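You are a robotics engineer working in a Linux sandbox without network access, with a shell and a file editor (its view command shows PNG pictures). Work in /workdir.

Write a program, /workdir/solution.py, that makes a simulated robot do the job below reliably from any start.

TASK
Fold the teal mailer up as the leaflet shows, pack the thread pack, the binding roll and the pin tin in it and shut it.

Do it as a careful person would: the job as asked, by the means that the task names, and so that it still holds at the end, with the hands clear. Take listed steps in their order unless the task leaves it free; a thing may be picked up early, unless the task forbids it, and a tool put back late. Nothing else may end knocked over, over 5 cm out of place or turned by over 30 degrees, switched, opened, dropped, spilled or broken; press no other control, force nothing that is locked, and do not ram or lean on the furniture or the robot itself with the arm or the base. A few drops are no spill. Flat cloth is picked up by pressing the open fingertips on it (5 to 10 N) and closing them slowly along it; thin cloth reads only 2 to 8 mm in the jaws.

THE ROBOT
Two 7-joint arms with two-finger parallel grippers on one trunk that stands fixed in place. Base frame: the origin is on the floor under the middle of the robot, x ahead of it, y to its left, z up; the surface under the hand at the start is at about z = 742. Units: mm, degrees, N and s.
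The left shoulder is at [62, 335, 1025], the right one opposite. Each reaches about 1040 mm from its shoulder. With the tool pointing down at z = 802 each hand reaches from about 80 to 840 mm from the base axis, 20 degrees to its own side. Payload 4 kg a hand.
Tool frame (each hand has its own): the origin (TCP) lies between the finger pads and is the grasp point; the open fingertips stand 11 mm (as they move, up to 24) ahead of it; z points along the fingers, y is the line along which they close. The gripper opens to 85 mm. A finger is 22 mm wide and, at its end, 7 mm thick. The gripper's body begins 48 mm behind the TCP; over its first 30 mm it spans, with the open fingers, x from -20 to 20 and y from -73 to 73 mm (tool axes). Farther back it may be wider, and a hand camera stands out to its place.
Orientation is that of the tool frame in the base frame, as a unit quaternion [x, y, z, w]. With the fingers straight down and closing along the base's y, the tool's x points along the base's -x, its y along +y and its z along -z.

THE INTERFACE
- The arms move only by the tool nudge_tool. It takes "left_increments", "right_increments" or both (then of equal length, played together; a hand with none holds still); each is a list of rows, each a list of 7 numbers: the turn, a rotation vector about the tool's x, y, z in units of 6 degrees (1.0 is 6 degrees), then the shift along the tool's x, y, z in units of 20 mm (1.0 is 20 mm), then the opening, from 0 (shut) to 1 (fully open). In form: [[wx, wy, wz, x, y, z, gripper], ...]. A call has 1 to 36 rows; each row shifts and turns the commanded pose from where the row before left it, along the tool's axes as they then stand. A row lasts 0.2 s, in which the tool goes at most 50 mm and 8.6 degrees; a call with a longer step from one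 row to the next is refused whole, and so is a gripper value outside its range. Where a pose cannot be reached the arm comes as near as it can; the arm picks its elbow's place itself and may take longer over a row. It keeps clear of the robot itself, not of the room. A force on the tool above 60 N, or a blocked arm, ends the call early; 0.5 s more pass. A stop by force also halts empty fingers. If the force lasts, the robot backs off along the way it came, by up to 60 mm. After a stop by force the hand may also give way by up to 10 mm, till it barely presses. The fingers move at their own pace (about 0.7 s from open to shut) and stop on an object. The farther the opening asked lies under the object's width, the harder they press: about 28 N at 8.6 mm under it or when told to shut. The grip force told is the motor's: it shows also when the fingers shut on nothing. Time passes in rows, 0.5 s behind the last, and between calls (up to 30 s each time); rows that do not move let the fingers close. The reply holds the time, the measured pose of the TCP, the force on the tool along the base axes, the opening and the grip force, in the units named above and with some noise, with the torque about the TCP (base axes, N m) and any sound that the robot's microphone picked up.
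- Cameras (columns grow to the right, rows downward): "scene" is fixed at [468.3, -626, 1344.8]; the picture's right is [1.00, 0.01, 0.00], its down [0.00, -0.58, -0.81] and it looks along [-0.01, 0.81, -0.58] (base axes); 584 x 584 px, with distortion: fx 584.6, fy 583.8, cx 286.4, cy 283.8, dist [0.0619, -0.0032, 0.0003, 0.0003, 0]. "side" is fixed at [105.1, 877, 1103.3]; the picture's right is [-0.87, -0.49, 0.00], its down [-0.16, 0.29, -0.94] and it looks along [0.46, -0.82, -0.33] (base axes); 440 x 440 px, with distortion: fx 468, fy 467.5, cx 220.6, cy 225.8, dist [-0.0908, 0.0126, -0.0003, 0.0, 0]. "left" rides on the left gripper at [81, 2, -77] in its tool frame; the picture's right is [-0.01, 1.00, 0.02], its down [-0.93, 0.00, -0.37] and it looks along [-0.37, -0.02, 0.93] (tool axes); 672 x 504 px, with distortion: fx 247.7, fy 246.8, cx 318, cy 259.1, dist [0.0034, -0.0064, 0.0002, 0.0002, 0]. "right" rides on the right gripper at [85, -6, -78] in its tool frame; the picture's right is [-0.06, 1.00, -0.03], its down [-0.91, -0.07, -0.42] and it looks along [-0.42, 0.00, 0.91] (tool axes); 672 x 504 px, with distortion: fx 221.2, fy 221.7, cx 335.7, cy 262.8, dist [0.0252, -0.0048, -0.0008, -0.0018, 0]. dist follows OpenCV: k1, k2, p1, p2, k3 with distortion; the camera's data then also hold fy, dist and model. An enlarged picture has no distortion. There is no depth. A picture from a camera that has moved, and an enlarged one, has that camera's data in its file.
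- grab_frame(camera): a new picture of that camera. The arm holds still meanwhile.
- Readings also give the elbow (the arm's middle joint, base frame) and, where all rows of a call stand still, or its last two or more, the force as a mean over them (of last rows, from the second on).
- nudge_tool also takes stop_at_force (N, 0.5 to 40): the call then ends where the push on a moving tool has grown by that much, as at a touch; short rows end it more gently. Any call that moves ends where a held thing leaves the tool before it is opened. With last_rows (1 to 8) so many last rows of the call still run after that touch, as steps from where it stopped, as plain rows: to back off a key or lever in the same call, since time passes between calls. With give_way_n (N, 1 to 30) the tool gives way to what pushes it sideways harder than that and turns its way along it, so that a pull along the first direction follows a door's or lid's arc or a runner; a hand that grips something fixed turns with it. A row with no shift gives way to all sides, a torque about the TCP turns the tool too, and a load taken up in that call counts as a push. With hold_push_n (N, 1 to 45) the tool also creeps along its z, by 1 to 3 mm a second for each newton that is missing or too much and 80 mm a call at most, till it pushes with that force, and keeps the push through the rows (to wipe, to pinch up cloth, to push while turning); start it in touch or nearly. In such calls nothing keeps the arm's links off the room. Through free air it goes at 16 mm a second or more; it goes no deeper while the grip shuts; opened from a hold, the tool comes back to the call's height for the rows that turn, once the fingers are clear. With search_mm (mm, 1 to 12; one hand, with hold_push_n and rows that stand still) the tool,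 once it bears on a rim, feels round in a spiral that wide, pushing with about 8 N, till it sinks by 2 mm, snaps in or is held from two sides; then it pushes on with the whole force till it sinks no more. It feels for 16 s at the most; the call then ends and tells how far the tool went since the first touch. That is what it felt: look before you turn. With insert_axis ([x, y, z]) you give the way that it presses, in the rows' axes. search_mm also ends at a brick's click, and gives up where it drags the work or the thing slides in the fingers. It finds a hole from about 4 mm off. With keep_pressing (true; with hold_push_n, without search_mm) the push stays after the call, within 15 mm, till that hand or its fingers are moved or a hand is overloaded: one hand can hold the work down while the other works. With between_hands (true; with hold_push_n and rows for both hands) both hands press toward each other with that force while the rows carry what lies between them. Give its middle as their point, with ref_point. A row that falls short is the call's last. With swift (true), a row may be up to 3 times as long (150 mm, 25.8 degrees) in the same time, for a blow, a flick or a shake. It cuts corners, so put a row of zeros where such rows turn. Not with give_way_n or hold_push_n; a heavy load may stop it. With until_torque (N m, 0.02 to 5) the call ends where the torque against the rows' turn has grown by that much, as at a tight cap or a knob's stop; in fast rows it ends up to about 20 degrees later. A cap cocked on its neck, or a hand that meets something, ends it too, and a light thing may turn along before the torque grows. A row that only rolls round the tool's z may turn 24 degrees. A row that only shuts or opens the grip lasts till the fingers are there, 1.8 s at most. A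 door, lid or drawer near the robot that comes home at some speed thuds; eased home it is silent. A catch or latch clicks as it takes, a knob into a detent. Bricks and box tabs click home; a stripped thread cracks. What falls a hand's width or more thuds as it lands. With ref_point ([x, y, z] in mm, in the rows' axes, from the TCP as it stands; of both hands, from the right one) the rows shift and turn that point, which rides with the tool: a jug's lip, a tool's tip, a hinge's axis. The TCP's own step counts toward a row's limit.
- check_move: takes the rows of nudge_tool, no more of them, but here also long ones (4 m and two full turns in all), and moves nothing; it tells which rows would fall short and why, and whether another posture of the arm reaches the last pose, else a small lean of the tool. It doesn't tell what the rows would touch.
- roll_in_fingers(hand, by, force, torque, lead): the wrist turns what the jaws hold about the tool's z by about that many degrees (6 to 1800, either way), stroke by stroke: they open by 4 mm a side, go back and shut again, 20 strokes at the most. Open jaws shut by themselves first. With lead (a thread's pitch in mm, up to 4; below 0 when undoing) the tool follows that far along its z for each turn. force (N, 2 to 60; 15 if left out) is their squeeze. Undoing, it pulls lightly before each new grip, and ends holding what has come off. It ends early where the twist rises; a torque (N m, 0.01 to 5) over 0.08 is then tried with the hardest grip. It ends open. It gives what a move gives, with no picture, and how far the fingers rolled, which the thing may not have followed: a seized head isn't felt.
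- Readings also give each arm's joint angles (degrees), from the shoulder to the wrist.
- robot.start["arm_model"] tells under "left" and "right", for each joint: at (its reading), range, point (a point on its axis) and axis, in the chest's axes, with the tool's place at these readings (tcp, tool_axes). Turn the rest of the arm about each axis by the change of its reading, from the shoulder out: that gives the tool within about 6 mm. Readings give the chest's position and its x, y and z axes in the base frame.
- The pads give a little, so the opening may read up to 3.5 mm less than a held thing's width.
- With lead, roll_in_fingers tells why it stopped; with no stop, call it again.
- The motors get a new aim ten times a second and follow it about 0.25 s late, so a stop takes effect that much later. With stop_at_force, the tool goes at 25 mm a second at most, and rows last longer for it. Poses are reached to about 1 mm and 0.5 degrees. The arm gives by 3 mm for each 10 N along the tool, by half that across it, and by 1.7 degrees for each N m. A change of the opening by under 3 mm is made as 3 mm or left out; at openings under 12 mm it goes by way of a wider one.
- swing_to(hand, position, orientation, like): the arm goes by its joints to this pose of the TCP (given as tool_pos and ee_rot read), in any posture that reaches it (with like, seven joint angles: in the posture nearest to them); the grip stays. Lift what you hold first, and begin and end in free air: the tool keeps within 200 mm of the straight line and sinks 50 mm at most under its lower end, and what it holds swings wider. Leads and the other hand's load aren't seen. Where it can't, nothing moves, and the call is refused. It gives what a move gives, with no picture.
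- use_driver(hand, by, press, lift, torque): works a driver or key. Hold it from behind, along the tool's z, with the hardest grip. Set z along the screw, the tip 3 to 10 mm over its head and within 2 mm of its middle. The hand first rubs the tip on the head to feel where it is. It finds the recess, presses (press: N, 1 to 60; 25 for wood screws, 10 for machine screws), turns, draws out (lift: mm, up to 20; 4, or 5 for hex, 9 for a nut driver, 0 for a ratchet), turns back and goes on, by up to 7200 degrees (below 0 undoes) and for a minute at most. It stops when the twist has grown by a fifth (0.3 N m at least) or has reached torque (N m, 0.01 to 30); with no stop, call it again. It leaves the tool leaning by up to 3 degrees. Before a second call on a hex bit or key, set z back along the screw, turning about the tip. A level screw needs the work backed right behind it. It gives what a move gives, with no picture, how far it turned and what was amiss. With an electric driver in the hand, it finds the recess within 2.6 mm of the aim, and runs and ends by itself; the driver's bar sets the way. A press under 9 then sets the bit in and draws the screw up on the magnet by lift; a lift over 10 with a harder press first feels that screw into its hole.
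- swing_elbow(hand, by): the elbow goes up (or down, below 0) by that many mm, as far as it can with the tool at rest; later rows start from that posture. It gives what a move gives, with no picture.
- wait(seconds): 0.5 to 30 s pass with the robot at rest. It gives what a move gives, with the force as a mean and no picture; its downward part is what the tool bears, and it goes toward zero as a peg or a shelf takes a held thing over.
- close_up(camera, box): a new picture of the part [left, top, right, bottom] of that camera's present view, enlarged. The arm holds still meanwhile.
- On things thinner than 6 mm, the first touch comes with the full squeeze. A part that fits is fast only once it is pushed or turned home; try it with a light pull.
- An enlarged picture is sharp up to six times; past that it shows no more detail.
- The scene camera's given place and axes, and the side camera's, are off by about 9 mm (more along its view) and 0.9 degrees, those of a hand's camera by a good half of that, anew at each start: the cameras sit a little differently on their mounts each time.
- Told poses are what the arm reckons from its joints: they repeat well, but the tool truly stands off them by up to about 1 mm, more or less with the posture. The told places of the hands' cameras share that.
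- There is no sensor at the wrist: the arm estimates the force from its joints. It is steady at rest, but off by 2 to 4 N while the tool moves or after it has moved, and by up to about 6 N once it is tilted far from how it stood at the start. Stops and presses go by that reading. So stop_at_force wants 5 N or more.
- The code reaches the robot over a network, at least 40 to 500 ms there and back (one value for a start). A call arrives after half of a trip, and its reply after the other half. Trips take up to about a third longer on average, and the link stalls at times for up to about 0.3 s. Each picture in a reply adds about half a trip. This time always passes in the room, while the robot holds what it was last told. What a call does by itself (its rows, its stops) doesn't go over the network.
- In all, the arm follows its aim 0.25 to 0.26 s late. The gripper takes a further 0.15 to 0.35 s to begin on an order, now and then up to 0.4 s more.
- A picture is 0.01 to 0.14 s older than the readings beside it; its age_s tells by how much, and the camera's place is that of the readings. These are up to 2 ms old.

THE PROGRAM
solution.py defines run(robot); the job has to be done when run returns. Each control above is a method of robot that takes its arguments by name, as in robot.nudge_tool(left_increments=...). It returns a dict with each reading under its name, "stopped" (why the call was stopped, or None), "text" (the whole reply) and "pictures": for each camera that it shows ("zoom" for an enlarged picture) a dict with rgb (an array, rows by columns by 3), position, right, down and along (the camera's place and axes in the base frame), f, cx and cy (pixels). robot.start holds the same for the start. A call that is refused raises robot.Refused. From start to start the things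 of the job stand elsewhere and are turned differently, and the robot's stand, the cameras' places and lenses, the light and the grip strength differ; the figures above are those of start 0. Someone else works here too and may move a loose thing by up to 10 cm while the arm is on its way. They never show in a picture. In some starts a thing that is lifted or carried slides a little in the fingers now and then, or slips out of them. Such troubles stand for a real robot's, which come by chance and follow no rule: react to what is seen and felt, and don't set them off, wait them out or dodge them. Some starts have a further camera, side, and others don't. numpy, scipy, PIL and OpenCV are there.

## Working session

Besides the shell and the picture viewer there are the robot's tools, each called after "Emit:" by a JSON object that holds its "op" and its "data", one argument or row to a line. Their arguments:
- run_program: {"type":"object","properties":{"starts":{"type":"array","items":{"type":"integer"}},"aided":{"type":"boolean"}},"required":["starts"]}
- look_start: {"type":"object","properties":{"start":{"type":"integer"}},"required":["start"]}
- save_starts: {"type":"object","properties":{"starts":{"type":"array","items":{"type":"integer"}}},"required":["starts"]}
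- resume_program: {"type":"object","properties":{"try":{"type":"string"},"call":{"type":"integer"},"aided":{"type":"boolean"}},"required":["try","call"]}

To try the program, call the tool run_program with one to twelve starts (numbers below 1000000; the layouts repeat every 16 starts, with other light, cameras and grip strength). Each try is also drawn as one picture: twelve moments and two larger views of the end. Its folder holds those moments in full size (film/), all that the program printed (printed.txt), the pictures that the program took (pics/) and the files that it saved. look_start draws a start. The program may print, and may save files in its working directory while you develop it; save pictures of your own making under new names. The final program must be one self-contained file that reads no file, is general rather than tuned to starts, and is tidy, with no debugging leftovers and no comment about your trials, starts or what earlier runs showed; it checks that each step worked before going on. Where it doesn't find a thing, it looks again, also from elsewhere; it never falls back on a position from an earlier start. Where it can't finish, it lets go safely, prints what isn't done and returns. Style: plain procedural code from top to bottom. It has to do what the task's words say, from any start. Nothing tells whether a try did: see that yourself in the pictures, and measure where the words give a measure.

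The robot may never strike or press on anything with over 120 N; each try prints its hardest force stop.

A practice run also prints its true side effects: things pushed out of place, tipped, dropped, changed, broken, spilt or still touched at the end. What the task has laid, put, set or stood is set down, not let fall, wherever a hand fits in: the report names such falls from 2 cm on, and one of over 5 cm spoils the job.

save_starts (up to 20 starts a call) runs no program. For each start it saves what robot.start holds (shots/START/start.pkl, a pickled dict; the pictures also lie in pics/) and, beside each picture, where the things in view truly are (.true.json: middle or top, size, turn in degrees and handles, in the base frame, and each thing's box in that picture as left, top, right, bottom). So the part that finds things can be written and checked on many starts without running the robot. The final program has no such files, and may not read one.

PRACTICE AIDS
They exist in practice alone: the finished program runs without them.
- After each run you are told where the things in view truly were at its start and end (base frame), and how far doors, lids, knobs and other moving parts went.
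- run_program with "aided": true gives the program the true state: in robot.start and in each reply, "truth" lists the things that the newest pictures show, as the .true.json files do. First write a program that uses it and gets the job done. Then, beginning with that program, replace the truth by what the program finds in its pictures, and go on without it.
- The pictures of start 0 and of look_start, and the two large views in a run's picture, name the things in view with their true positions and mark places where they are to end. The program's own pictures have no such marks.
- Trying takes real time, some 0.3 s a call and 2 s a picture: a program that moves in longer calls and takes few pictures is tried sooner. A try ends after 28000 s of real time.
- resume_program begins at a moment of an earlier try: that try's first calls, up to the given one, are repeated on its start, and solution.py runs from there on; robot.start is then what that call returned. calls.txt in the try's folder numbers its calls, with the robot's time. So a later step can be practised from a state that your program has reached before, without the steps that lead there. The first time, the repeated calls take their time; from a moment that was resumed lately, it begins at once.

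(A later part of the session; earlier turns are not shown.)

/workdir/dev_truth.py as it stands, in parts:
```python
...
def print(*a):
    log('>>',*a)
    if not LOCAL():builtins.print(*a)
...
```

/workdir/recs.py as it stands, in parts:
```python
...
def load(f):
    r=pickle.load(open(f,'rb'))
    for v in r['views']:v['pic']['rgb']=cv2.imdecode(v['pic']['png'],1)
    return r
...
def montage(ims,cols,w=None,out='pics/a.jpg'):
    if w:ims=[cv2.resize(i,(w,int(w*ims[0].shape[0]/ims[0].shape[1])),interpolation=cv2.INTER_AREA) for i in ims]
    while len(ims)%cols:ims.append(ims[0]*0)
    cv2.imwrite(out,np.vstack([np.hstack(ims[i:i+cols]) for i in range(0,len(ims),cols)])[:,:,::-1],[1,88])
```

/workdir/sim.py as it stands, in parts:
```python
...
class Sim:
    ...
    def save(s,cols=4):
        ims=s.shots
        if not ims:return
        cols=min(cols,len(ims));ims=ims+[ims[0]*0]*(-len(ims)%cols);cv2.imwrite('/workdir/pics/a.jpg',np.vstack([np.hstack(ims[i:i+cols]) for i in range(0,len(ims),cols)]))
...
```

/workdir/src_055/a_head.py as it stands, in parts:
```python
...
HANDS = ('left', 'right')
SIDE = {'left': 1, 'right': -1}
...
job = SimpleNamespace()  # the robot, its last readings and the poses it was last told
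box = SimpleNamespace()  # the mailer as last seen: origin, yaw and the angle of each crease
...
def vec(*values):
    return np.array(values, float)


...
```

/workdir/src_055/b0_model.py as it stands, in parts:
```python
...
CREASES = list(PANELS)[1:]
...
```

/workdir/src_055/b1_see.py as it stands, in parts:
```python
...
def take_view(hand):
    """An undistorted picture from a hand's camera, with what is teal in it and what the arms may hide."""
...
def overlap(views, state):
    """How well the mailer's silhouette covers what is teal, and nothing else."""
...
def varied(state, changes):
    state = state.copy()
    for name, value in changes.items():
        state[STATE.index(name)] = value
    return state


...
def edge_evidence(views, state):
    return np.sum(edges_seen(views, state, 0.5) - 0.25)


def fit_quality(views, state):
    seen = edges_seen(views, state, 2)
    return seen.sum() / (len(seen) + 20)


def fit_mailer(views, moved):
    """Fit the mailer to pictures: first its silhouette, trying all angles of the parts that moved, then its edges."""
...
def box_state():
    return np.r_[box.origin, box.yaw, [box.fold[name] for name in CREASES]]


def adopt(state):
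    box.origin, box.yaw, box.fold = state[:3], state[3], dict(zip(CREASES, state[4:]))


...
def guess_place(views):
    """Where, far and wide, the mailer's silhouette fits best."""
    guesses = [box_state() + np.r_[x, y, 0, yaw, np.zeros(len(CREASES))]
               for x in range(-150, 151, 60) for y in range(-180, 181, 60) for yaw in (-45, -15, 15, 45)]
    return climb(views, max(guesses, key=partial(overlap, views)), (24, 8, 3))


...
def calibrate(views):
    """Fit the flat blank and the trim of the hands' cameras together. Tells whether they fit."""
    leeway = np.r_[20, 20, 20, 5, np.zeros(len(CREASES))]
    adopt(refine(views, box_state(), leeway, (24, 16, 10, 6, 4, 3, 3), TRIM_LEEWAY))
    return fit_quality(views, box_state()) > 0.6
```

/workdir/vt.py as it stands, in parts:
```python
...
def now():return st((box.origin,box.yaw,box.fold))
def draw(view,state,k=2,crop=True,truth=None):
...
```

View /workdir/pics/a.jpg

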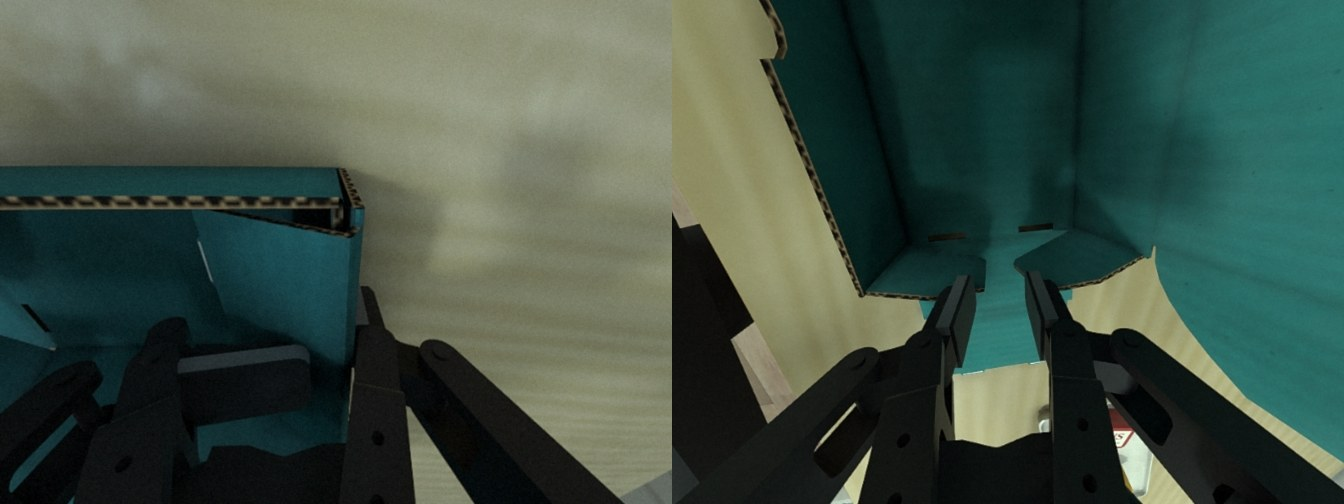

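```bash
cd /workdir; cat dev_drop.py u.py vt.py; cat src/b1_see.py
```

```text
def resume_vision(robot,run,n):
    import glob
    dev_init(robot);use_vision()
    job.trim={h:vec(*v) for h,v in TRIMS[run].items()}
    for k in THINGS:
        if k in D.T:t=D.T[k];job.things[k]=SimpleNamespace(middle=vec(*t['centre']),yaw=t['yaw'],size=vec(*t['size']))
_travel=travel
def travel(**p):
    if job.carrying and D.drops:
        mode=D.drops.pop(0);w=p['right']
        if mode:
            if mode=='lift':a,b=w[:1],w[1:]
            else:
                v0,v1=to_box(w[-2][0])[1],to_box(w[-1][0])[1];a,b=w[:-1]+[between(w[-2],w[-1],(mode-v0)/(v1-v0))],w[-1:]
            _travel(right=a);wd=job.told['right'][2];set_jaws('right',wd+22);set_jaws('right',wd);p['right']=b;log('DROPPED',mode)
    _travel(**p)
D.drops=[]
TRIMS= {161: {'left': [-2.635, -0.489, -5.088, 0.387, -0.11, -0.144], 'right': [-3.283, -2.036, 2.927, 0.084, 0.219, 0.622]}, 160: {'left': [2.556, 3.21, 1.931, 0.478, -0.548, 0.118], 'right': [1.059, -1.023, 3.285, 0.002, -0.019, 0.541]}, 169: {'left': [1.915, 1.266, -4.395, 0.34, -0.084, 0.141], 'right': [3.723, -2.693, 0.184, 0.174, -0.226, 0.144]}, 166: {'left': [-2.465, 3.315, 6.1, 0.099, -0.332, 0.12], 'right': [1.98, -4.901, -9.161, 0.368, 0.309, 0.229]}, 173: {'left': [4.073, 5.882, 5.997, 0.341, -0.485, -0.535], 'right': [-0.988, -1.03, 1.683, 0.118, -0.603, 0.169]}, 167: {'left': [0.302, 4.171, -5.159, 0.295, 0.117, -0.49], 'right': [-2.231, -1.617, -2.201, 0.387, 0.191, -0.191]}, 164: {'left': [1.251, -2.35, 10.369, 0.321, -0.059, 0.306], 'right': [-3.636, -1.75, 1.935, -0.209, 0.007, 0.43]}, 170: {'left': [4.133, 1.298, -5.486, 0.301, -0.127, -0.125], 'right': [-4.082, -2.696, -1.052, -0.059, -0.281, 0.322]}, 168: {'left': [3.631, 2.213, -1.794, -0.401,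 -0.21, 0.206], 'right': [2.802, -2.705, 3.503, -0.04, 0.059, -0.194]}, 175: {'left': [1.484, -1.18, -9.34, 0.38, -0.319, 0.185], 'right': [-1.901, 0.374, 12.507, -0.071, -0.678, -0.211]}}
# helpers for unaided records
from vt import *
def urec(run,n):
    r=load(glob.glob(f'runs/{run}/**/urec{n:02d}.pkl',recursive=True)[0]);job.trim=r['trim'];box.rolled=set(r['rolled']);adopt(st(r['prior']));return r,views_of(r)
def show_things(views,name='pics/a.jpg',k=1):
    ims=[]
    for v in views:
        im=cv2.resize(np.uint8(np.clip(v.rgb*1.2,0,255)),None,fx=k,fy=k)
        for t in job.things.values():cv2.polylines(im,[cv2.convexHull(np.int32(project(v,thing_corners(t))*k))],True,(0,255,0),1)
        ims.append(im)
    cv2.imwrite(name,np.hstack(ims)[...,::-1])
import json
def pview(run,n,hand='right'):
    p=json.load(open(f'runs/{run}/pics/{n:03d}_{hand}.json'));p['rgb']=cv2.imread(f'runs/{run}/pics/{n:03d}_{hand}.png')[...,::-1].copy()
    s={}
    for h in HANDS:s.update({h+'_tool_pos':[0,0,5000],h+'_ee_rot':[0,1,0,0],h+'_width':85,h+'_elbow':[0,0,5400]})
    job.robot.v=dict(st=s,pic=p);return take_view(hand)
job.trim={h:np.zeros(6) for h in HANDS}
# offline vision harness
import glob,time,sys,os
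os.environ['OMP_NUM_THREADS']=os.environ['OPENBLAS_NUM_THREADS']='1'
from recs import *
cv2.setNumThreads(1)
exec(''.join(open(f).read() for f in sorted(glob.glob('src/*.py'))))
np.set_printoptions(precision=1,suppress=True,linewidth=200)
class Rb:
    def grab_frame(s,camera):return dict(s.v['st'],text='',pictures={camera:s.v['pic']})
job.robot=Rb();job.readings={};job.clicks=0;job.told={h:(0,0,85) for h in HANDS};job.things={};job.packed=set()
def views_of(r):
    out=[]
    for v in r['views']:job.robot.v=v;out.append(take_view(v['hand']))
    return out
def st(s):return np.r_[s[0],s[1],[s[2].get(k,0) for k in CREASES]]
def now():return st((box.origin,box.yaw,box.fold))
def draw(view,state,k=2,crop=True,truth=None):
    im=cv2.resize(np.uint8(np.clip(view.rgb*1.25,0,255)),None,fx=k,fy=k,interpolation=cv2.INTER_CUBIC)
    e=visible_edges(view,state);m=matched_edges(view,state,3)
    for p,w,d in zip(e.pixels,m.weights,m.misses):cv2.circle(im,tuple(np.int32(((p+.5)*k-.5)*16)),22,(255,255,0) if w>.5 and abs(d)<1.2 else (255,0,0),-1,cv2.LINE_AA,4)
    h=cv2.resize(np.uint8(view.gain==0),im.shape[1::-1],interpolation=0)>0;im[h]=im[h]*.7+np.array([60,0,60])
    if crop and len(e.pixels):
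        lo,hi=e.pixels.min(0)-15,e.pixels.max(0)+15;s=min(max(hi-lo),503);c=np.clip((lo+hi)/2-s/2,0,view.size-s-1)
        im=im[int(c[1]*k):int((c[1]+s)*k),int(c[0]*k):int((c[0]+s)*k)];im=cv2.resize(im,(600,600))
    return im
RUNS=[d.split('/')[1] for d in sorted(glob.glob('runs/*')) if files(d.split('/')[1]) and d[5:8]>='029']
def calib(run):
    box.rolled=set();job.trim={h:np.zeros(6) for h in HANDS};F=files(run)
    r=[q for q in map(load,F[:3]) if q['fn']=='calibrate'][0];t=st(r['state']);adopt(t+np.r_[6,-5,8,1,np.zeros(16)]);V_=views_of(r);calibrate(V_);return V_,t
# ---------------------------------------------------------------- pictures

def hand_spheres(hand):
    """Spheres (x, y, z, radius) that cover a hand and its forearm."""
    tcp, turn, _ = measured(hand)
    half, tip = job.readings[hand + '_width'] / 2, tips_ahead(job.readings[hand + '_width'])
    finger = [(7, half + 4, tip - 4, 9), (7, half + 8, tip - 36, 12), (9, half + 14, tip - 52, 18), (8, 52, -72, 22)]
    link = [(9, half + 8, tip - 44, 14), (9, 14, -76, 14)]
    chains = [vec(*chain) * (x, y, 1, 1) for chain in (finger, link) for x in (1, -1) for y in (1, -1)]
    chains += [vec((0, 0, -104, 46), (0, 0, -WRIST, 62))]
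    camera = (70, 0, -105, 45)
    spheres = np.vstack([np.linspace(a, b, 6) for chain in chains for a, b in zip(chain, chain[1:])] + [camera])
    spheres[:, :3] = tcp + turn.apply(spheres[:, :3])
    return np.vstack([spheres, np.linspace(spheres[-2], (*job.readings[hand + '_elbow'], 70), 8)])


def take_view(hand):
    """An undistorted picture from a hand's camera, with what is teal in it and what the arms may hide."""
    picture = note(job.robot.grab_frame(camera=hand))['pictures'][hand]
    focal, centre = vec(picture['f'], picture.get('fy', picture['f'])), vec(picture['cx'], picture['cy'])
    lens = np.vstack([np.c_[np.diag(focal), centre], Z])
    rows, columns = picture['rgb'].shape[:2]
    distortion = vec(*picture.get('dist', [0] * 5))
    maps = cv2.initUndistortRectifyMap(lens, distortion, None, lens, (columns, rows), cv2.CV_32F)
    rgb = cv2.remap(np.float32(picture['rgb']), *maps, cv2.INTER_LINEAR, borderMode=cv2.BORDER_REPLICATE)
    rgb = cv2.GaussianBlur(rgb, (0, 0), 0.6)
    view = SimpleNamespace(hand=hand, rgb=rgb, focal=focal, centre=centre, size=vec(columns, rows),
                           told=(vec(*picture['position']), vec(picture['right'], picture['down'], picture['along'])))
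    aim(view, job.trim[hand])
    view.red = rgb @ np.float32([1, -0.2, -0.2])
    view.teal = rgb @ np.float32([-1, 0.5, 0.5]) / (rgb @ np.float32([1, 0.5, 0.5]) + 14)
    spheres = np.vstack([hand_spheres(each) for each in HANDS])
    view.spheres = spheres[np.linalg.norm(spheres[:, :3] - view.eye, axis=1) > spheres[:, 3] + 5]
    grid = np.mgrid[:columns:COARSE, :rows:COARSE].T
    hidden = behind_arms(view, view.eye + 900 * rays(view, grid.reshape(-1, 2))).reshape(grid.shape[:2])
    view.gain = np.where(view.teal[::COARSE, ::COARSE] > TEAL, 1, np.where(hidden, 0, -0.7)).astype(np.float32)
    return view


def aim(view, trim):
    """Correct the told place of a camera by a shift and a turn along its own axes."""
    eye, axes = view.told
    view.eye, view.axes = eye + trim[:3] @ axes, about(trim[3:], 1).as_matrix() @ axes


def project(view, points):
    seen = (points - view.eye) @ view.axes.T
    return view.centre + view.focal * seen[..., :2] / np.maximum(seen[..., 2:], 5)


def rays(view, pixels):
    return unit(np.c_[(pixels - view.centre) / view.focal, np.ones(len(pixels))] @ view.axes)


def behind_arms(view, points):
    sights, centres = points - view.eye, view.spheres[:, :3] - view.eye
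    along = np.clip(unit(sights) @ centres.T, 0, np.linalg.norm(sights, axis=1)[:, None])
    gaps = np.sum(centres ** 2, axis=1) - 2 * along * (unit(sights) @ centres.T) + along ** 2
    return (gaps < view.spheres[:, 3] ** 2).any(axis=1)


def profiles(image, pixels, normals, offsets):
    """The image's values along a short line through each of the pixels."""
    spots = np.float32(pixels[:, None] + normals[:, None] * offsets[:, None])
    return cv2.remap(image, spots, None, cv2.INTER_LINEAR) if len(pixels) else np.zeros((0, len(offsets)))


# ---------------------------------------------------------------- finding the mailer

def placements(state):
    """For each panel, the matrix that takes it from the flat blank to the base frame."""
    frames = np.tile(np.eye(4), (len(PANELS), 1, 1))
    frames[:, :3, :3] = about(BLANK.axes, state[3:, None]).as_matrix()
    frames[:, :3, 3] = BLANK.pivots - np.einsum('pij,pj->pi', frames[:, :3, :3], BLANK.pivots)
    frames[0, :3, 3] = state[:3] + HALF * Z
    for panel, parent in enumerate(BLANK.parents, 1):
        frames[panel] = frames[parent] @ frames[panel]
    return frames


def placed(frames, panels, points):
    return np.einsum('pij,pj->pi', frames[panels, :3, :3], points) + frames[panels, :3, 3]


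def first_panel(frames, eye, points, own=-1):
    """How far along the line of sight to each point the nearest panel but its own lies, as a share of the way."""
    nearest = np.full(len(points), np.inf)
    for panel, (frame, sides) in enumerate(zip(frames, BLANK.hulls)):
        start, sights = (eye - frame[:3, 3]) @ frame[:3, :3], (points - eye) @ frame[:3, :3]
        share = -start[2] / (sights[:, 2] + 1e-9)
        inside = ((start[:2] + share[:, None] * sights[:, :2]) @ sides[:, :2].T + sides[:, 2] < 0).all(axis=1)
        nearest = np.where(inside & (share > 0) & (own != panel), np.minimum(nearest, share), nearest)
    return nearest


def overlap(views, state):
    """How well the mailer's silhouette covers what is teal, and nothing else."""
    rim, total = placed(placements(state), BLANK.panels, BLANK.rim), 0
    for view in views:
        drawn = np.zeros(view.gain.shape, np.uint8)
        for outline in np.split(np.int32(project(view, rim) * 16 / COARSE), BLANK.splits):
            cv2.fillPoly(drawn, [outline], 1, shift=4)
        total += cv2.mean(view.gain, drawn)[0] * cv2.countNonZero(drawn) * np.sum((view.eye - box.origin) ** 2)
    return total


def visible_edges(view, state):
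    """The points of the panels' rims at which teal should end in a view, with their pixels and outward directions.

    Teal ends where the room shows beside a panel, and on either side of the brown face of a cut rim.
    """
    frames = placements(state)
    panels, rim, outward, is_cut = (np.r_[each, each]
                                    for each in (BLANK.panels, BLANK.rim, BLANK.outward, BLANK.is_cut))
    is_near = np.arange(len(rim)) < len(BLANK.rim)
    sights = np.einsum('pji,pj->pi', frames[panels, :3, :3], view.eye - placed(frames, panels, rim))
    is_brown = is_cut & (np.sum(unit(sights) * outward, axis=1) > 0.3)
    face = (np.sign(sights[:, 2]) * np.where(is_near, 1, -1))[:, None] * Z
    flat = rim + HALF * face
    points = placed(frames, panels, flat)
    pixels = project(view, points)
    beyond, onward = (project(view, placed(frames, panels, flat + step)) - pixels
                      for step in (outward - face * is_brown[:, None], np.cross(Z, outward)))
    normals = unit(onward[:, ::-1] * (1, -1))
    normals *= np.sign(np.sum(normals * beyond, axis=1))[:, None]
    shown = (is_near | is_brown) & (np.abs(pixels - view.size / 2) < view.size / 2 - 14).all(axis=1)
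    shown[shown] = ~behind_arms(view, points[shown])
    shown[shown] = first_panel(frames, view.eye, (points + 1.5 * unit(view.eye - points))[shown], panels[shown]) > 1
    room_within, room_beyond = (np.isinf(first_panel(frames, view.eye, view.eye + rays(view, spots[shown])))
                                for spots in (pixels - 2.5 * normals, pixels + 2.5 * normals))
    shown[shown] = ~room_within & (room_beyond | is_brown[shown])
    return SimpleNamespace(panels=panels[shown], flat=flat[shown], pixels=pixels[shown], normals=normals[shown])


def edge_strengths(view, edges, reach):
    """How sharply teal ends across each edge, in steps of half a pixel to either side."""
    offsets = np.arange(-reach - 2, reach + 2.1, 0.5)
    red, teal = (profiles(image, edges.pixels, edges.normals, offsets) for image in (view.red, view.teal))
    inside, outside = teal[:, :-8], np.minimum(teal[:, 6:-2], teal[:, 8:])
    fading = np.clip((inside - outside - 0.04) / 0.14, 0, 1) * (inside > TEAL)
    return offsets[4:-4], fading, np.maximum(red[:, 5:-3] - red[:, 3:-5], 0) * fading


def matched_edges(view, state, reach):
    """The visible edges, each moved to where teal really ends near it."""
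    edges = visible_edges(view, state)
    offsets, fading, strengths = edge_strengths(view, edges, reach)
    best = np.argmax(strengths * (1 - 0.6 * (offsets / reach) ** 2), axis=1)
    peaks = strengths ** 2 * (np.abs(offsets - offsets[best, None]) < 1.6) + 1e-9
    edges.misses = peaks @ offsets / peaks.sum(axis=1)
    edges.pixels = edges.pixels + edges.misses[:, None] * edges.normals
    edges.weights = fading[np.arange(len(best)), best]
    return edges


def refine(views, state, leeway, reaches, trim_leeway=(0,) * 6):
    """Fit the mailer's edges to the pictures. `leeway` tells how far each number is likely to be off."""
    start = np.r_[state, job.trim['left'], job.trim['right']]
    scales = np.r_[leeway, trim_leeway, trim_leeway]
    steps = np.diag(scales)[scales > 0]

    def apply(change):
        state, job.trim['left'], job.trim['right'] = np.split(start + change @ steps, [-12, -6])
        for view in views:
            aim(view, job.trim[view.hand])
        return state

    def misses(change):
        frames = placements(apply(change))
        return np.concatenate([change] + [
            edges.weights * np.sum((project(view, placed(frames, edges.panels, edges.flat)) - edges.pixels)
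                                   * edges.normals, axis=1) for view, edges in zip(views, matches)])

    change = np.zeros(len(steps))
    for reach in reaches:
        matches = [matched_edges(view, apply(change), reach) for view in views]
        now = misses(change)
        slopes = np.array([misses(change + 0.01 * step) - now for step in np.eye(len(change))]).T / 0.01
        move_by = np.zeros(len(change))
        for _ in range(8):
            trust = 1 / (1 + ((now + slopes @ move_by) / (0.25 * reach)) ** 2)
            trust[:len(change)] = 1
            move_by = -np.linalg.solve(slopes.T * trust @ slopes, slopes.T @ (trust * now))
        change += move_by
    return apply(change)


def varied(state, changes):
    state = state.copy()
    for name, value in changes.items():
        state[STATE.index(name)] = value
    return state


def latched(hand):
    """The angles that a side wall fixes once its tabs are in their slots."""
    angles = {'front ear': 89.5, 'back ear': 89.5, 'outer': 89.6, 'top': 82, 'inner': 97}
    return {'front': 89.7, 'back': 90, **{f'{hand} {name}': angle for name, angle in angles.items()}}


def likely_folds(part):
    """The ways in which a part of the mailer may have come to rest."""
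    if part.endswith('side'):
        names = [part.replace('side', panel) for panel in ('outer', 'top', 'inner')]
        return [dict(zip(names, (outer, *roll))) for outer in range(0, 71, 10)
                for roll in ((0, 0), (15, 15), (25, 40), (40, 70))] + [latched(part.split()[0])]
    return [{part: angle} for angle in range(0, 112 if part.endswith(('ear', 'wing')) else 94, 3)]


def climb(views, state, strides):
    """Shift and turn the mailer for as long as its silhouette fits better."""
    best = overlap(views, state)
    for stride in strides:
        for _ in range(12):
            options = [state + sign * stride * step for step in np.eye(len(state))[[0, 1, 3]] * [[1], [1], [0.4]]
                       for sign in (1, -1)]
            scores = [overlap(views, option) for option in options]
            if max(scores) <= best:
                break
            best, state = max(scores), options[np.argmax(scores)]
    return state


def edges_seen(views, state, reach):
    """For each point of an edge that should show, how clearly it does."""
    return np.concatenate([edge_strengths(view, visible_edges(view, state), reach)[1].max(axis=1) for view in views])


def edge_evidence(views, state):
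    return np.sum(edges_seen(views, state, 0.5) - 0.25)


def fit_quality(views, state):
    seen = edges_seen(views, state, 2)
    return seen.sum() / (len(seen) + 20)


def fit_mailer(views, moved):
    """Fit the mailer to pictures: first its silhouette, trying all angles of the parts that moved, then its edges."""
    def best_fold(part, score):
        return max((varied(state, folds) for folds in likely_folds(part)), key=partial(score, views))

    def refined(reaches):
        fixed = {name: angle for hand in box.rolled for name, angle in latched(hand).items()}
        loose = {name: 8 for part in moved for name in likely_folds(part)[0]}
        leeway = varied(np.r_[6, 6, 0, 3, [1.5] * len(CREASES)], {**loose, **dict.fromkeys(fixed, 0)})
        return refine(views, varied(state, fixed), leeway, reaches)

    sides = {hand for hand in HANDS if hand + ' side' in moved}
    box.rolled -= sides
    state = box_state()
    for strides in ((24, 8), (8, 3)):
        for part in moved:
            state = best_fold(part, overlap)
        state = climb(views, state, strides)
    state = refined((10, 6, 4, 3))
    box.rolled |= {hand for hand in sides if state[STATE.index(hand + ' outer')] > 78}  # else it would spring back
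    for part in moved:
        if part.endswith(('ear', 'wing')):
            state = best_fold(part, edge_evidence)
    return refined((4, 3, 3))


def box_state():
    return np.r_[box.origin, box.yaw, [box.fold[name] for name in CREASES]]


def adopt(state):
    box.origin, box.yaw, box.fold = state[:3], state[3], dict(zip(CREASES, state[4:]))


def locate(moved, least_quality=0.6):
    """See how the mailer stands now. `moved` names the parts of it that may have been folded since."""
    views, rolled = [take_view(hand) for hand in HANDS], set(box.rolled)
    state = fit_mailer(views, moved)
    if fit_quality(views, state) < least_quality:
        box.rolled = rolled
        raise Trouble('the mailer is not to be seen as it should be')
    adopt(state)


def check_place(*moved):
    """With a hand on the mailer, which hides some of it, locate it once more and make sure that it has stayed."""
    before = box.origin
    locate(moved, least_quality=0.42)
    if np.linalg.norm(box.origin - before) > 25:
        raise Trouble('the mailer has been moved')


def guess_place(views):
    """Where, far and wide, the mailer's silhouette fits best."""
    guesses = [box_state() + np.r_[x, y, 0, yaw, np.zeros(len(CREASES))]
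               for x in range(-150, 151, 60) for y in range(-180, 181, 60) for yaw in (-45, -15, 15, 45)]
    return climb(views, max(guesses, key=partial(overlap, views)), (24, 8, 3))


def find_mailer(moved):
    """Locate the mailer with both hands free. If it is not as expected, search for it from farther off."""
    clear_hands()
    for away, height in ((260, 300), (310, 230), (190, 260)):
        with suppress(Trouble):
            locate(moved)
            return clear_hands()
        travel(**{hand: [lookout(hand, away, height)] for hand in HANDS})
        adopt(guess_place([take_view(hand) for hand in HANDS]))
        moved = ['back', 'front', 'lid', 'tuck', 'left side', 'right side', 'left wing', 'right wing', *moved[-2:]]
    locate(moved)
    clear_hands()


def find_blank():
    """Find the flat blank and the height of the table."""
    for y in (190, 60, 300, -80):
        box.origin, box.yaw, job.trim = vec(430, y, 742), 0, {hand: np.zeros(6) for hand in HANDS}
        take_posture()
        clear_hands()
        views = [take_view(hand) for hand in HANDS]
        adopt(guess_place(views))
        if calibrate(views):
            return
    raise Trouble('the flat mailer is not to be seen')


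def calibrate(views):
    """Fit the flat blank and the trim of the hands' cameras together. Tells whether they fit."""
    leeway = np.r_[20, 20, 20, 5, np.zeros(len(CREASES))]
    adopt(refine(views, box_state(), leeway, (24, 16, 10, 6, 4, 3, 3), TRIM_LEEWAY))
    return fit_quality(views, box_state()) > 0.6
```

Emit:
{"op": "resume_program", "data": {
  "try": "055_start1024",
  "call": 177,
  "aided": true
}}

```text
start 1024: the program ran to its end; ended at 348 s after 4 calls; force stops 0; side effects: kit left inner is still touched; picture: runs/057_start1024/film.png
truly, at the start (base frame, mm): teal mailer middle [373.0, 242.0, 744.0], turned -93.0 degrees; thread pack middle [588.0, -123.0, 760.0], turned -33.0 degrees; teal mailer inside top [377.0, 242.0, 745.0], turned -93.0 degrees; binding roll middle [605.0, -203.0, 760.0], turned 21.0 degrees; pin tin middle [566.0, -18.0, 757.0], turned -5.0 degrees; teal mailer back wall middle [462.0, 237.0, 744.0], turned to -0.0 degrees (shut 90.0, open 0.0); teal mailer lid middle [548.0, 232.0, 744.0], turned to -0.0 degrees (shut 90.0, open 0.0); teal mailer right lid wing middle [543.0, 123.0, 744.0], turned to 0.0 degrees (shut 90.0, open 0.0); teal mailer right back ear middle [453.0, 116.0, 744.0], turned to 0.0 degrees (shut 90.0, open 0.0); teal mailer left lid wing middle [556.0, 340.0, 744.0], turned to 0.0 degrees (shut 90.0, open 0.0); teal mailer left back ear middle [468.0, 358.0, 744.0], turned to 0.0 degrees (shut 90.0, open 0.0); teal mailer tuck flap middle [632.0, 227.0, 744.0], turned to -0.0 degrees (shut 90.0, open 0.0); teal mailer right outer wall middle [366.0, 114.0, 744.0], turned to -0.0 degrees (shut 90.0, open 0.0); teal mailer left outer wall middle [381.0, 370.0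, 744.0], turned to -0.0 degrees (shut 90.0, open 0.0); order tray middle [596.0, -107.0, 748.0], turned -162.0 degrees; teal mailer right wall top middle [364.0, 82.0, 744.0], turned to 0.0 degrees (shut 90.0, open 0.0)
truly, at the end (base frame, mm): teal mailer middle [400.0, 279.0, 744.0], turned -79.0 degrees; thread pack middle [588.0, -123.0, 760.0], turned -33.0 degrees; teal mailer inside top [404.0, 279.0, 745.0], turned -79.0 degrees; binding roll middle [605.0, -203.0, 760.0], turned 21.0 degrees; pin tin middle [566.0, -18.0, 757.0], turned -5.0 degrees; teal mailer left wall top middle [383.0, 372.0, 805.0], turned to 46.0 degrees (shut 90.0, open 0.0); teal mailer left inner wall middle [389.0, 341.0, 810.0], turned to 38.7 degrees (shut 90.0, open 0.0); teal mailer left outer wall middle [382.0, 375.0, 773.0], turned to 90.5 degrees (shut 90.0, open 0.0); teal mailer right front ear middle [381.0, 178.0, 776.0], turned to 88.1 degrees (shut 90.0, open 0.0); teal mailer left front ear middle [346.0, 365.0, 776.0], turned to 90.5 degrees (shut 90.0, open 0.0); teal mailer right back ear middle [466.0, 193.0, 781.0], turned to 87.3 degrees (shut 90.0, open 0.0); teal mailer left back ear middle [432.0, 377.0, 781.0], turned to 98.0 degrees (shut 90.0, open 0.0); teal mailer right outer wall middle [424.0, 153.0, 744.0], turned to 0.7 degrees (shut 90.0, open 0.0); teal mailer right wall top middle [430.0, 121.0, 745.0], turned to 0.8 degrees (shut 90.0, open 0.0); teal mailer right lid wing middle [532.0, 193.0, 848.0], turned to 1.0 degrees (shut 90.0, open 0.0); teal mailer left lid wing middle [489.0, 406.0, 849.0], turned to 9.6 degrees (shut 90.0, open 0.0)
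truly, parts that move: teal mailer back wall turns from 90 (shut) to 0 (open) degrees: -0 at the start, -0 to 141.8 on the way, 62.6 at the end; teal mailer lid turns from 90 (shut) to 0 (open) degrees: -0 at the start, -0.6 to 6.1 on the way, -0.6 at the end; teal mailer right lid wing turns from 90 (shut) to 0 (open) degrees: 0 at the start, 0 to 1.1 on the way, 1 at the end; teal mailer right back ear turns from 90 (shut) to 0 (open) degrees: 0 at the start, -6.8 to 167 on the way, 87.3 at the end; teal mailer left lid wing turns from 90 (shut) to 0 (open) degrees: 0 at the start, 0 to 11.4 on the way, 9.6 at the end; teal mailer left back ear turns from 90 (shut) to 0 (open) degrees: 0 at the start, -6.8 to 169.1 on the way, 98 at the end; teal mailer tuck flap turns from 90 (shut) to 0 (open) degrees: -0 at the start, -0 to -0 on the way, 0 at the end; teal mailer right outer wall turns from 90 (shut) to 0 (open) degrees: -0 at the start, -0 to 5.8 on the way, 0.7 at the end
```

```bash
cd /workdir && cat runs/057_start1024/log.txt; grep -h -A9 "^square_walls" runs/047_start1{30,31,33}/log.txt | cut -c1-150 | head -50; for r in runs/04[78]_*; do echo $r $(awk '/== fold_side left 0/{f=1} f&&/see/{print; n++} n==2{exit}' $r/log.txt | grep -oE ' [FB]=[0-9]+(\([-+0-9]+\))?' | tr -d '\n'); done; python3 -c "
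from PIL import Image
import glob
d='runs/057_start1024/pics/'
n=sorted(glob.glob(d+'*.png'))[-3:-1]
W=Image.new('RGB',(1344,504))
for i,x in enumerate(n): W.paste(Image.open(x),(i%2*672,i//2*504))
W.save('pics/a.jpg',quality=88)"
```

```text
true [400. 279. 742.] 10.97224023781165 {'F': np.float64(81.2), 'B': np.float64(62.7), 'lid': 0, 'tuck': 0, 'lfe': 90.5, 'lbe': 98.0, 'lo': 90.5, 'lt': 46.0, 'li': 38.7, 'lw': 9.6, 'rfe': 88.1, 'rbe': 87.3, 'ro': 0.7, 'rt': 0.8, 'ri': 0, 'rw': 1.0} 0
left tips [-0.  93.  68.8] w 55.2 f [-0.9  0.9  5. ] axes [[-1.0, 0.0, -0.09], [0.0, 1.0, -0.0], [0.09, -0.0, -1.0]]
right tips [  2.  -97.   63.1] w 42.0 f [-0.2 -0.7  1.4] axes [[-0.0, 1.0, 0.04], [1.0, -0.0, 0.06], [0.06, 0.04, -1.0]]
square_walls t377 r[-62,-62,30] f[1,-1,-3] w3 | F=82 li=39 y=216
  see20 q0.91 F=81 lbe=83(-15)
square_walls t388 r[13,-95,58] f[-1,-1,8] w60 | B=70 li=41
square_walls t391 r[4,-95,51] f[-0,-0,6] w33 | F=88 B=90 lbe=90
roll_inner_w t393 l[-2,87,36] f[-1,-1,1] w43 | lt=94
roll_inner_w t394 l[-3,83,16] f[1,-3,1] w34 | lt=98 li=52
roll_inner_w t396 l[-2,93,14] f[-1,-5,-1] w16 | lt=73 li=100
seat_tabs t398 l[-2,95,15] f[-1,1,-2] w9 | li=107
lift_off t401 r[3,-96,122] f[-1,-1,-2] w32 | lid=-1
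   ! ['heard: click, click']
seat_tabs t406 l[-1,98,14] f[1,0,6] w22 | lt=81 li=99
   ! ["left OOR: row 1 (row 1: the arm can't take that pose from this posture; short by 0.0 mm and 3.0 degrees)"]
set_jaws t408 l[-1,96,15] f[0,-0,-0] w32 | y=213
--
square_walls t409 r[-62,-62,31] f[2,1,-0] w3 | F=82 li=39
set_jaws t411 r[-64,-62,34] f[-1,-1,-1] w50 | y=215
release_fron t412 r[-72,-63,91] f[0,1,-2] w50 | lt=46 li=41
  see22 q0.88 y=215 F=82 lbe=83(-15)
square_walls t420 r[15,-96,59] f[1,-0,9] w62 |
   ! ['stopped in row 4 (right hand): the held thing left the tool; the commanded pose is now the measured one']
square_walls t425 r[4,-95,48] f[1,0,5] w31 | F=88 B=90 lbe=90 lt=50 rbe=90
roll_inner_w t426 l[-1,87,35] f[1,-0,3] w44 | lo=88 lt=96
roll_inner_w t428 l[-0,83,16] f[1,0,4] w35 | li=53
roll_inner_w t430 l[-1,95,13] f[-1,-1,0] w10 | lt=71 li=109
seat_tabs t432 l[-0,95,15] f[-1,2,0] w9 | lt=79 li=102 x=433
lift_off t435 r[4,-96,117] f[1,-1,-2] w32 | rbe=88
   ! ['heard: click, click']
seat_tabs t439 l[0,98,14] f[1,0,8] w21 | lo=90 lt=81 li=99
  see23 q0.91 F=90 B=90 lid=-2 lbe=90 lt=82 li=97 lw=8
== press_tabs left 0 call 220
--
square_walls t360 r[-62,-60,30] f[3,2,1] w3 | F=82 li=33
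release_fron t363 r[-70,-62,90] f[-2,0,0] w50 | li=35
travel t365 r[14,-96,85] f[-1,-1,0] w65 | lt=47
  see22 q0.87 F=82 lbe=84(-14)
square_walls t370 r[18,-95,59] f[1,0,10] w64 |
square_walls t372 r[6,-96,52] f[-0,-1,9] w34 | F=85 B=89 lbe=90 lt=50
roll_inner_w t374 l[-1,87,35] f[0,-0,1] w43 | lt=98 li=38
roll_inner_w t375 l[-1,83,16] f[0,1,0] w34 | li=53
roll_inner_w t377 l[-1,93,14] f[-0,-2,0] w14 | lt=71 li=104
seat_tabs t378 l[-0,96,15] f[0,3,-1] w9 | li=110
set_jaws t379 r[6,-96,51] f[-0,-1,8] w34 |
lift_off t381 r[6,-96,122] f[-1,0,-2] w33 | y=215
   ! ['heard: click, click']
seat_tabs t385 l[-0,98,15] f[-0,3,6] w21 | lt=81 li=99
   ! ["left OOR: row 1 (row 1: the arm can't take that pose from this posture; short by 0.0 mm and 4.0 degrees)"]
runs/047_start130 F=90 F=81
runs/047_start131 F=91 F=82
runs/047_start133 F=91 F=82
runs/047_start139 F=90 F=82
runs/047_start140 F=90 F=82
runs/047_start142 F=90 F=82
runs/048_start160 F=91 F=79 B=63
runs/048_start161 F=90 F=82
runs/048_start164 F=91 F=82
runs/048_start166 F=90 F=82
runs/048_start167 F=91 F=82
runs/048_start168 F=90 F=81
runs/048_start169 F=90 F=81
runs/048_start170 F=91 F=81
runs/048_start173 F=91 F=81
runs/048_start175 F=90 F=81
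```

View /workdir/pics/a.jpg

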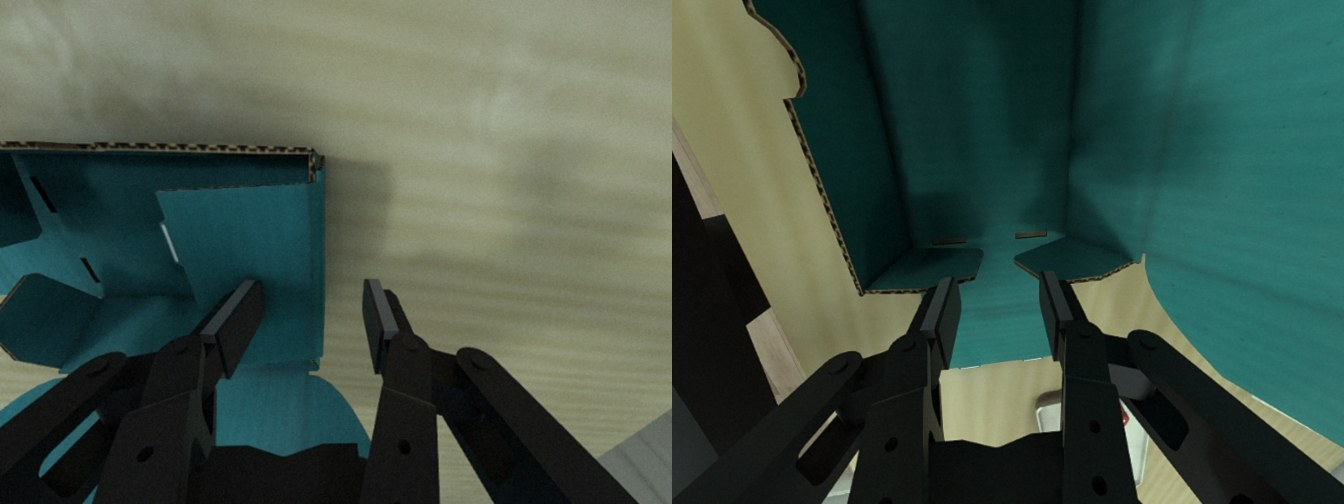

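```bash
cd /workdir && cat runs/055_start1024/pics/210_left.json | head -c 900; echo; cat > t7.py <<'EOF'
from u import *
import pickle
# rebuild views of a clean run, with hand poses taken from the cameras' places
def mounts(run):
    M={}
    for h in HANDS:
        p=json.load(open(f'runs/{run}/pics/000_{h}.json'));M[h]=p
    return M
def load_start(n):
    return pickle.load(open(f'shots/{n}/start.pkl','rb'))
def pair(run,nl,nr,S,widths=(85,85)):
    s={};P={}
    for h,n,w in zip(HANDS,(nl,nr),widths):
        p=json.load(open(f'runs/{run}/pics/{n:03d}_{h}.json'));p['rgb']=cv2.imread(f'runs/{run}/pics/{n:03d}_{h}.png')[...,::-1].copy();P[h]=p
        q=S['pictures'][h];R0=Rotation.from_quat(S[h+'_ee_rot']).as_matrix();A0=vec(q['right'],q['down'],q['along']);A=vec(p['right'],p['down'],p['along'])
        R=A.T@A0@R0;tcp=vec(*p['position'])-R@R0.T@(vec(*q['position'])-S[h+'_tool_pos'])
        s.update({h+'_tool_pos':tcp,h+'_ee_rot':Rotation.from_matrix(R).as_quat(),h+'_width':w,h+'_elbow':[300,SIDE[h]*600,1200]})
    out=[]
    for h in HANDS:job.robot.v=dict(st=s,pic=P[h]);out.append(take_view(h))
    return out
def numbers(run):
    N=[(int(os.path.basename(f)[:3]),os.path.basename(f)[4:-4]) for f in sorted(glob.glob(f'runs/{run}/pics/*.png'))]
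    return [(a[0],b[0]) for a,b in zip(N,N[1:]) if a[0] and a[1]=='left' and b[1]=='right']
def calib_clean(run,S):
    box.fold,box.rolled=dict.fromkeys(CREASES,0.0),set();box.origin,box.yaw,job.trim=vec(430,190,742),0,{h:np.zeros(6) for h in HANDS}
    N=numbers(run);v=pair(run,*N[0],S);adopt(guess_place(v));calibrate(v)
    V_=sum([pair(run,*n,S) for n in N[1:5]],[]);job.trim={h:np.zeros(6) for h in HANDS};ok=calibrate(V_);return ok,N
if __name__=='__main__':
    run='055_start1024';S=load_start(1024);ok,N=calib_clean(run,S);print(ok,now()[:4],{h:job.trim[h].round(3).tolist() for h in HANDS});print(N);print(CREASES)
EOF
```

```text
{"position": [298.0, 359.6, 898.8], "right": [-0.2002, 0.9797, 0.0128], "down": [0.8512, 0.1674, 0.4974], "along": [0.4851, 0.1105, -0.8674], "f": 220.5, "cx": 333.6, "cy": 250.1, "fy": 220.8, "dist": [0.0194, -0.0068, 0.002, -0.0014, 0], "model": "radial", "age_s": 0.116}
```

Emit:
{"op": "save_starts", "data": {
  "starts": [1024,1027]
}}

```text
shots/1024: start.pkl, pics/000_scene.true.json, pics/000_right.true.json, pics/000_left.true.json, pics/000_side.true.json
shots/1027: start.pkl, pics/000_scene.true.json, pics/000_right.true.json, pics/000_left.true.json, pics/000_side.true.json
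```

```bash
cd /workdir && python3 t7.py
```

```text
True [372.9 242.  741.8  -3.5] {'left': [4.064, 6.701, 3.97, -0.135, -0.157, 0.113], 'right': [3.378, 2.126, 2.444, 0.075, 0.457, 0.003]}
[(8, 9), (11, 13), (15, 16), (19, 20), (22, 23), (31, 32), (47, 48), (63, 64), (74, 75), (86, 87), (92, 93), (119, 120), (126, 127), (137, 138), (143, 144), (151, 152), (157, 158), (171, 172), (177, 178), (190, 191), (196, 197), (210, 211), (233, 234), (239, 240), (247, 248), (271, 272), (278, 279), (286, 287), (304, 305), (310, 311), (318, 319), (341, 342), (346, 347), (354, 355), (377, 378)]
['front', 'back', 'lid', 'tuck', 'left front ear', 'left back ear', 'left outer', 'left top', 'left inner', 'left wing', 'right front ear', 'right back ear', 'right outer', 'right top', 'right inner', 'right wing']
```

```bash
cd /workdir && cat > t8.py <<'EOF'
from t7 import *
run='055_start1024';S=load_start(1024);ok,N=calib_clean(run,S)
adopt(vec(400,281,box.origin[2],11,75,66,0,0,85,85,0,0,0,9,85,85,0,0,0,1))
for n,m in (((190,191),['right back ear','right front ear']),((196,197),['front'])):
    v=pair(run,*n,S);s=fit_mailer(v,m);adopt(s);print(n,s,fit_quality(v,s))
box.fold.update({'left outer':90,'left top':40,'left inner':45})
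v=pair(run,210,211,S,(54,66));p=box_state();s=fit_mailer(v,['front','back']);print(s,fit_quality(v,s))
t=vec(400,279,box.origin[2],11,81.2,62.7,-.6,0,90.5,98,90.5,46,38.7,9.6,88,87,0.7,.8,0,1);print(fit_quality(v,t))
for B in range(54,94,3):print(B,[round(overlap([x],varied(t,{'back':B}))/1e6) for x in v],[round(edge_evidence([x],varied(t,{'back':B}))) for x in v])
s2=fit_mailer(v,['front']);print(s2,fit_quality(v,s2))
montage([draw(x,y,1,False) for y in (s,t) for x in v],2)
EOF
python3 t8.py
```

```text
(190, 191) [399.9 281.1 741.8  10.9  73.6  62.   -0.    2.6  88.   87.3   0.2  -0.1  -0.1  11.4  90.6  89.4  -0.3   0.    0.    1.1] 0.9355155
(196, 197) [399.9 279.7 741.8  11.   89.9  61.6   0.    3.2  88.9  86.9   0.4  -0.2  -0.3  12.1  91.4  90.6  -0.2   0.2   0.2   1.5] 0.7717351
[399.3 278.6 741.8  10.8  82.3  80.7   0.    3.2  87.7  86.9  88.7  39.8  45.1  12.2  88.2  88.    2.   -0.2  -0.2   1.5] 0.673398
0.84952193
54 [313, 630] [54, 46]
57 [315, 637] [57, 52]
60 [317, 644] [60, 59]
63 [318, 651] [61, 64]
66 [318, 653] [59, 55]
69 [318, 654] [49, 50]
72 [317, 653] [46, 50]
75 [316, 653] [44, 47]
78 [316, 655] [45, 45]
81 [314, 659] [46, 42]
84 [313, 660] [45, 42]
87 [312, 662] [42, 42]
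90 [311, 662] [43, 42]
93 [310, 663] [43, 42]
[399.6 278.7 741.8  10.8  81.9  61.4   0.1   3.2  88.3  82.9  88.8  39.8  45.   12.4  88.1  87.6   1.7   0.1   0.1   2.4] 0.87336075
```

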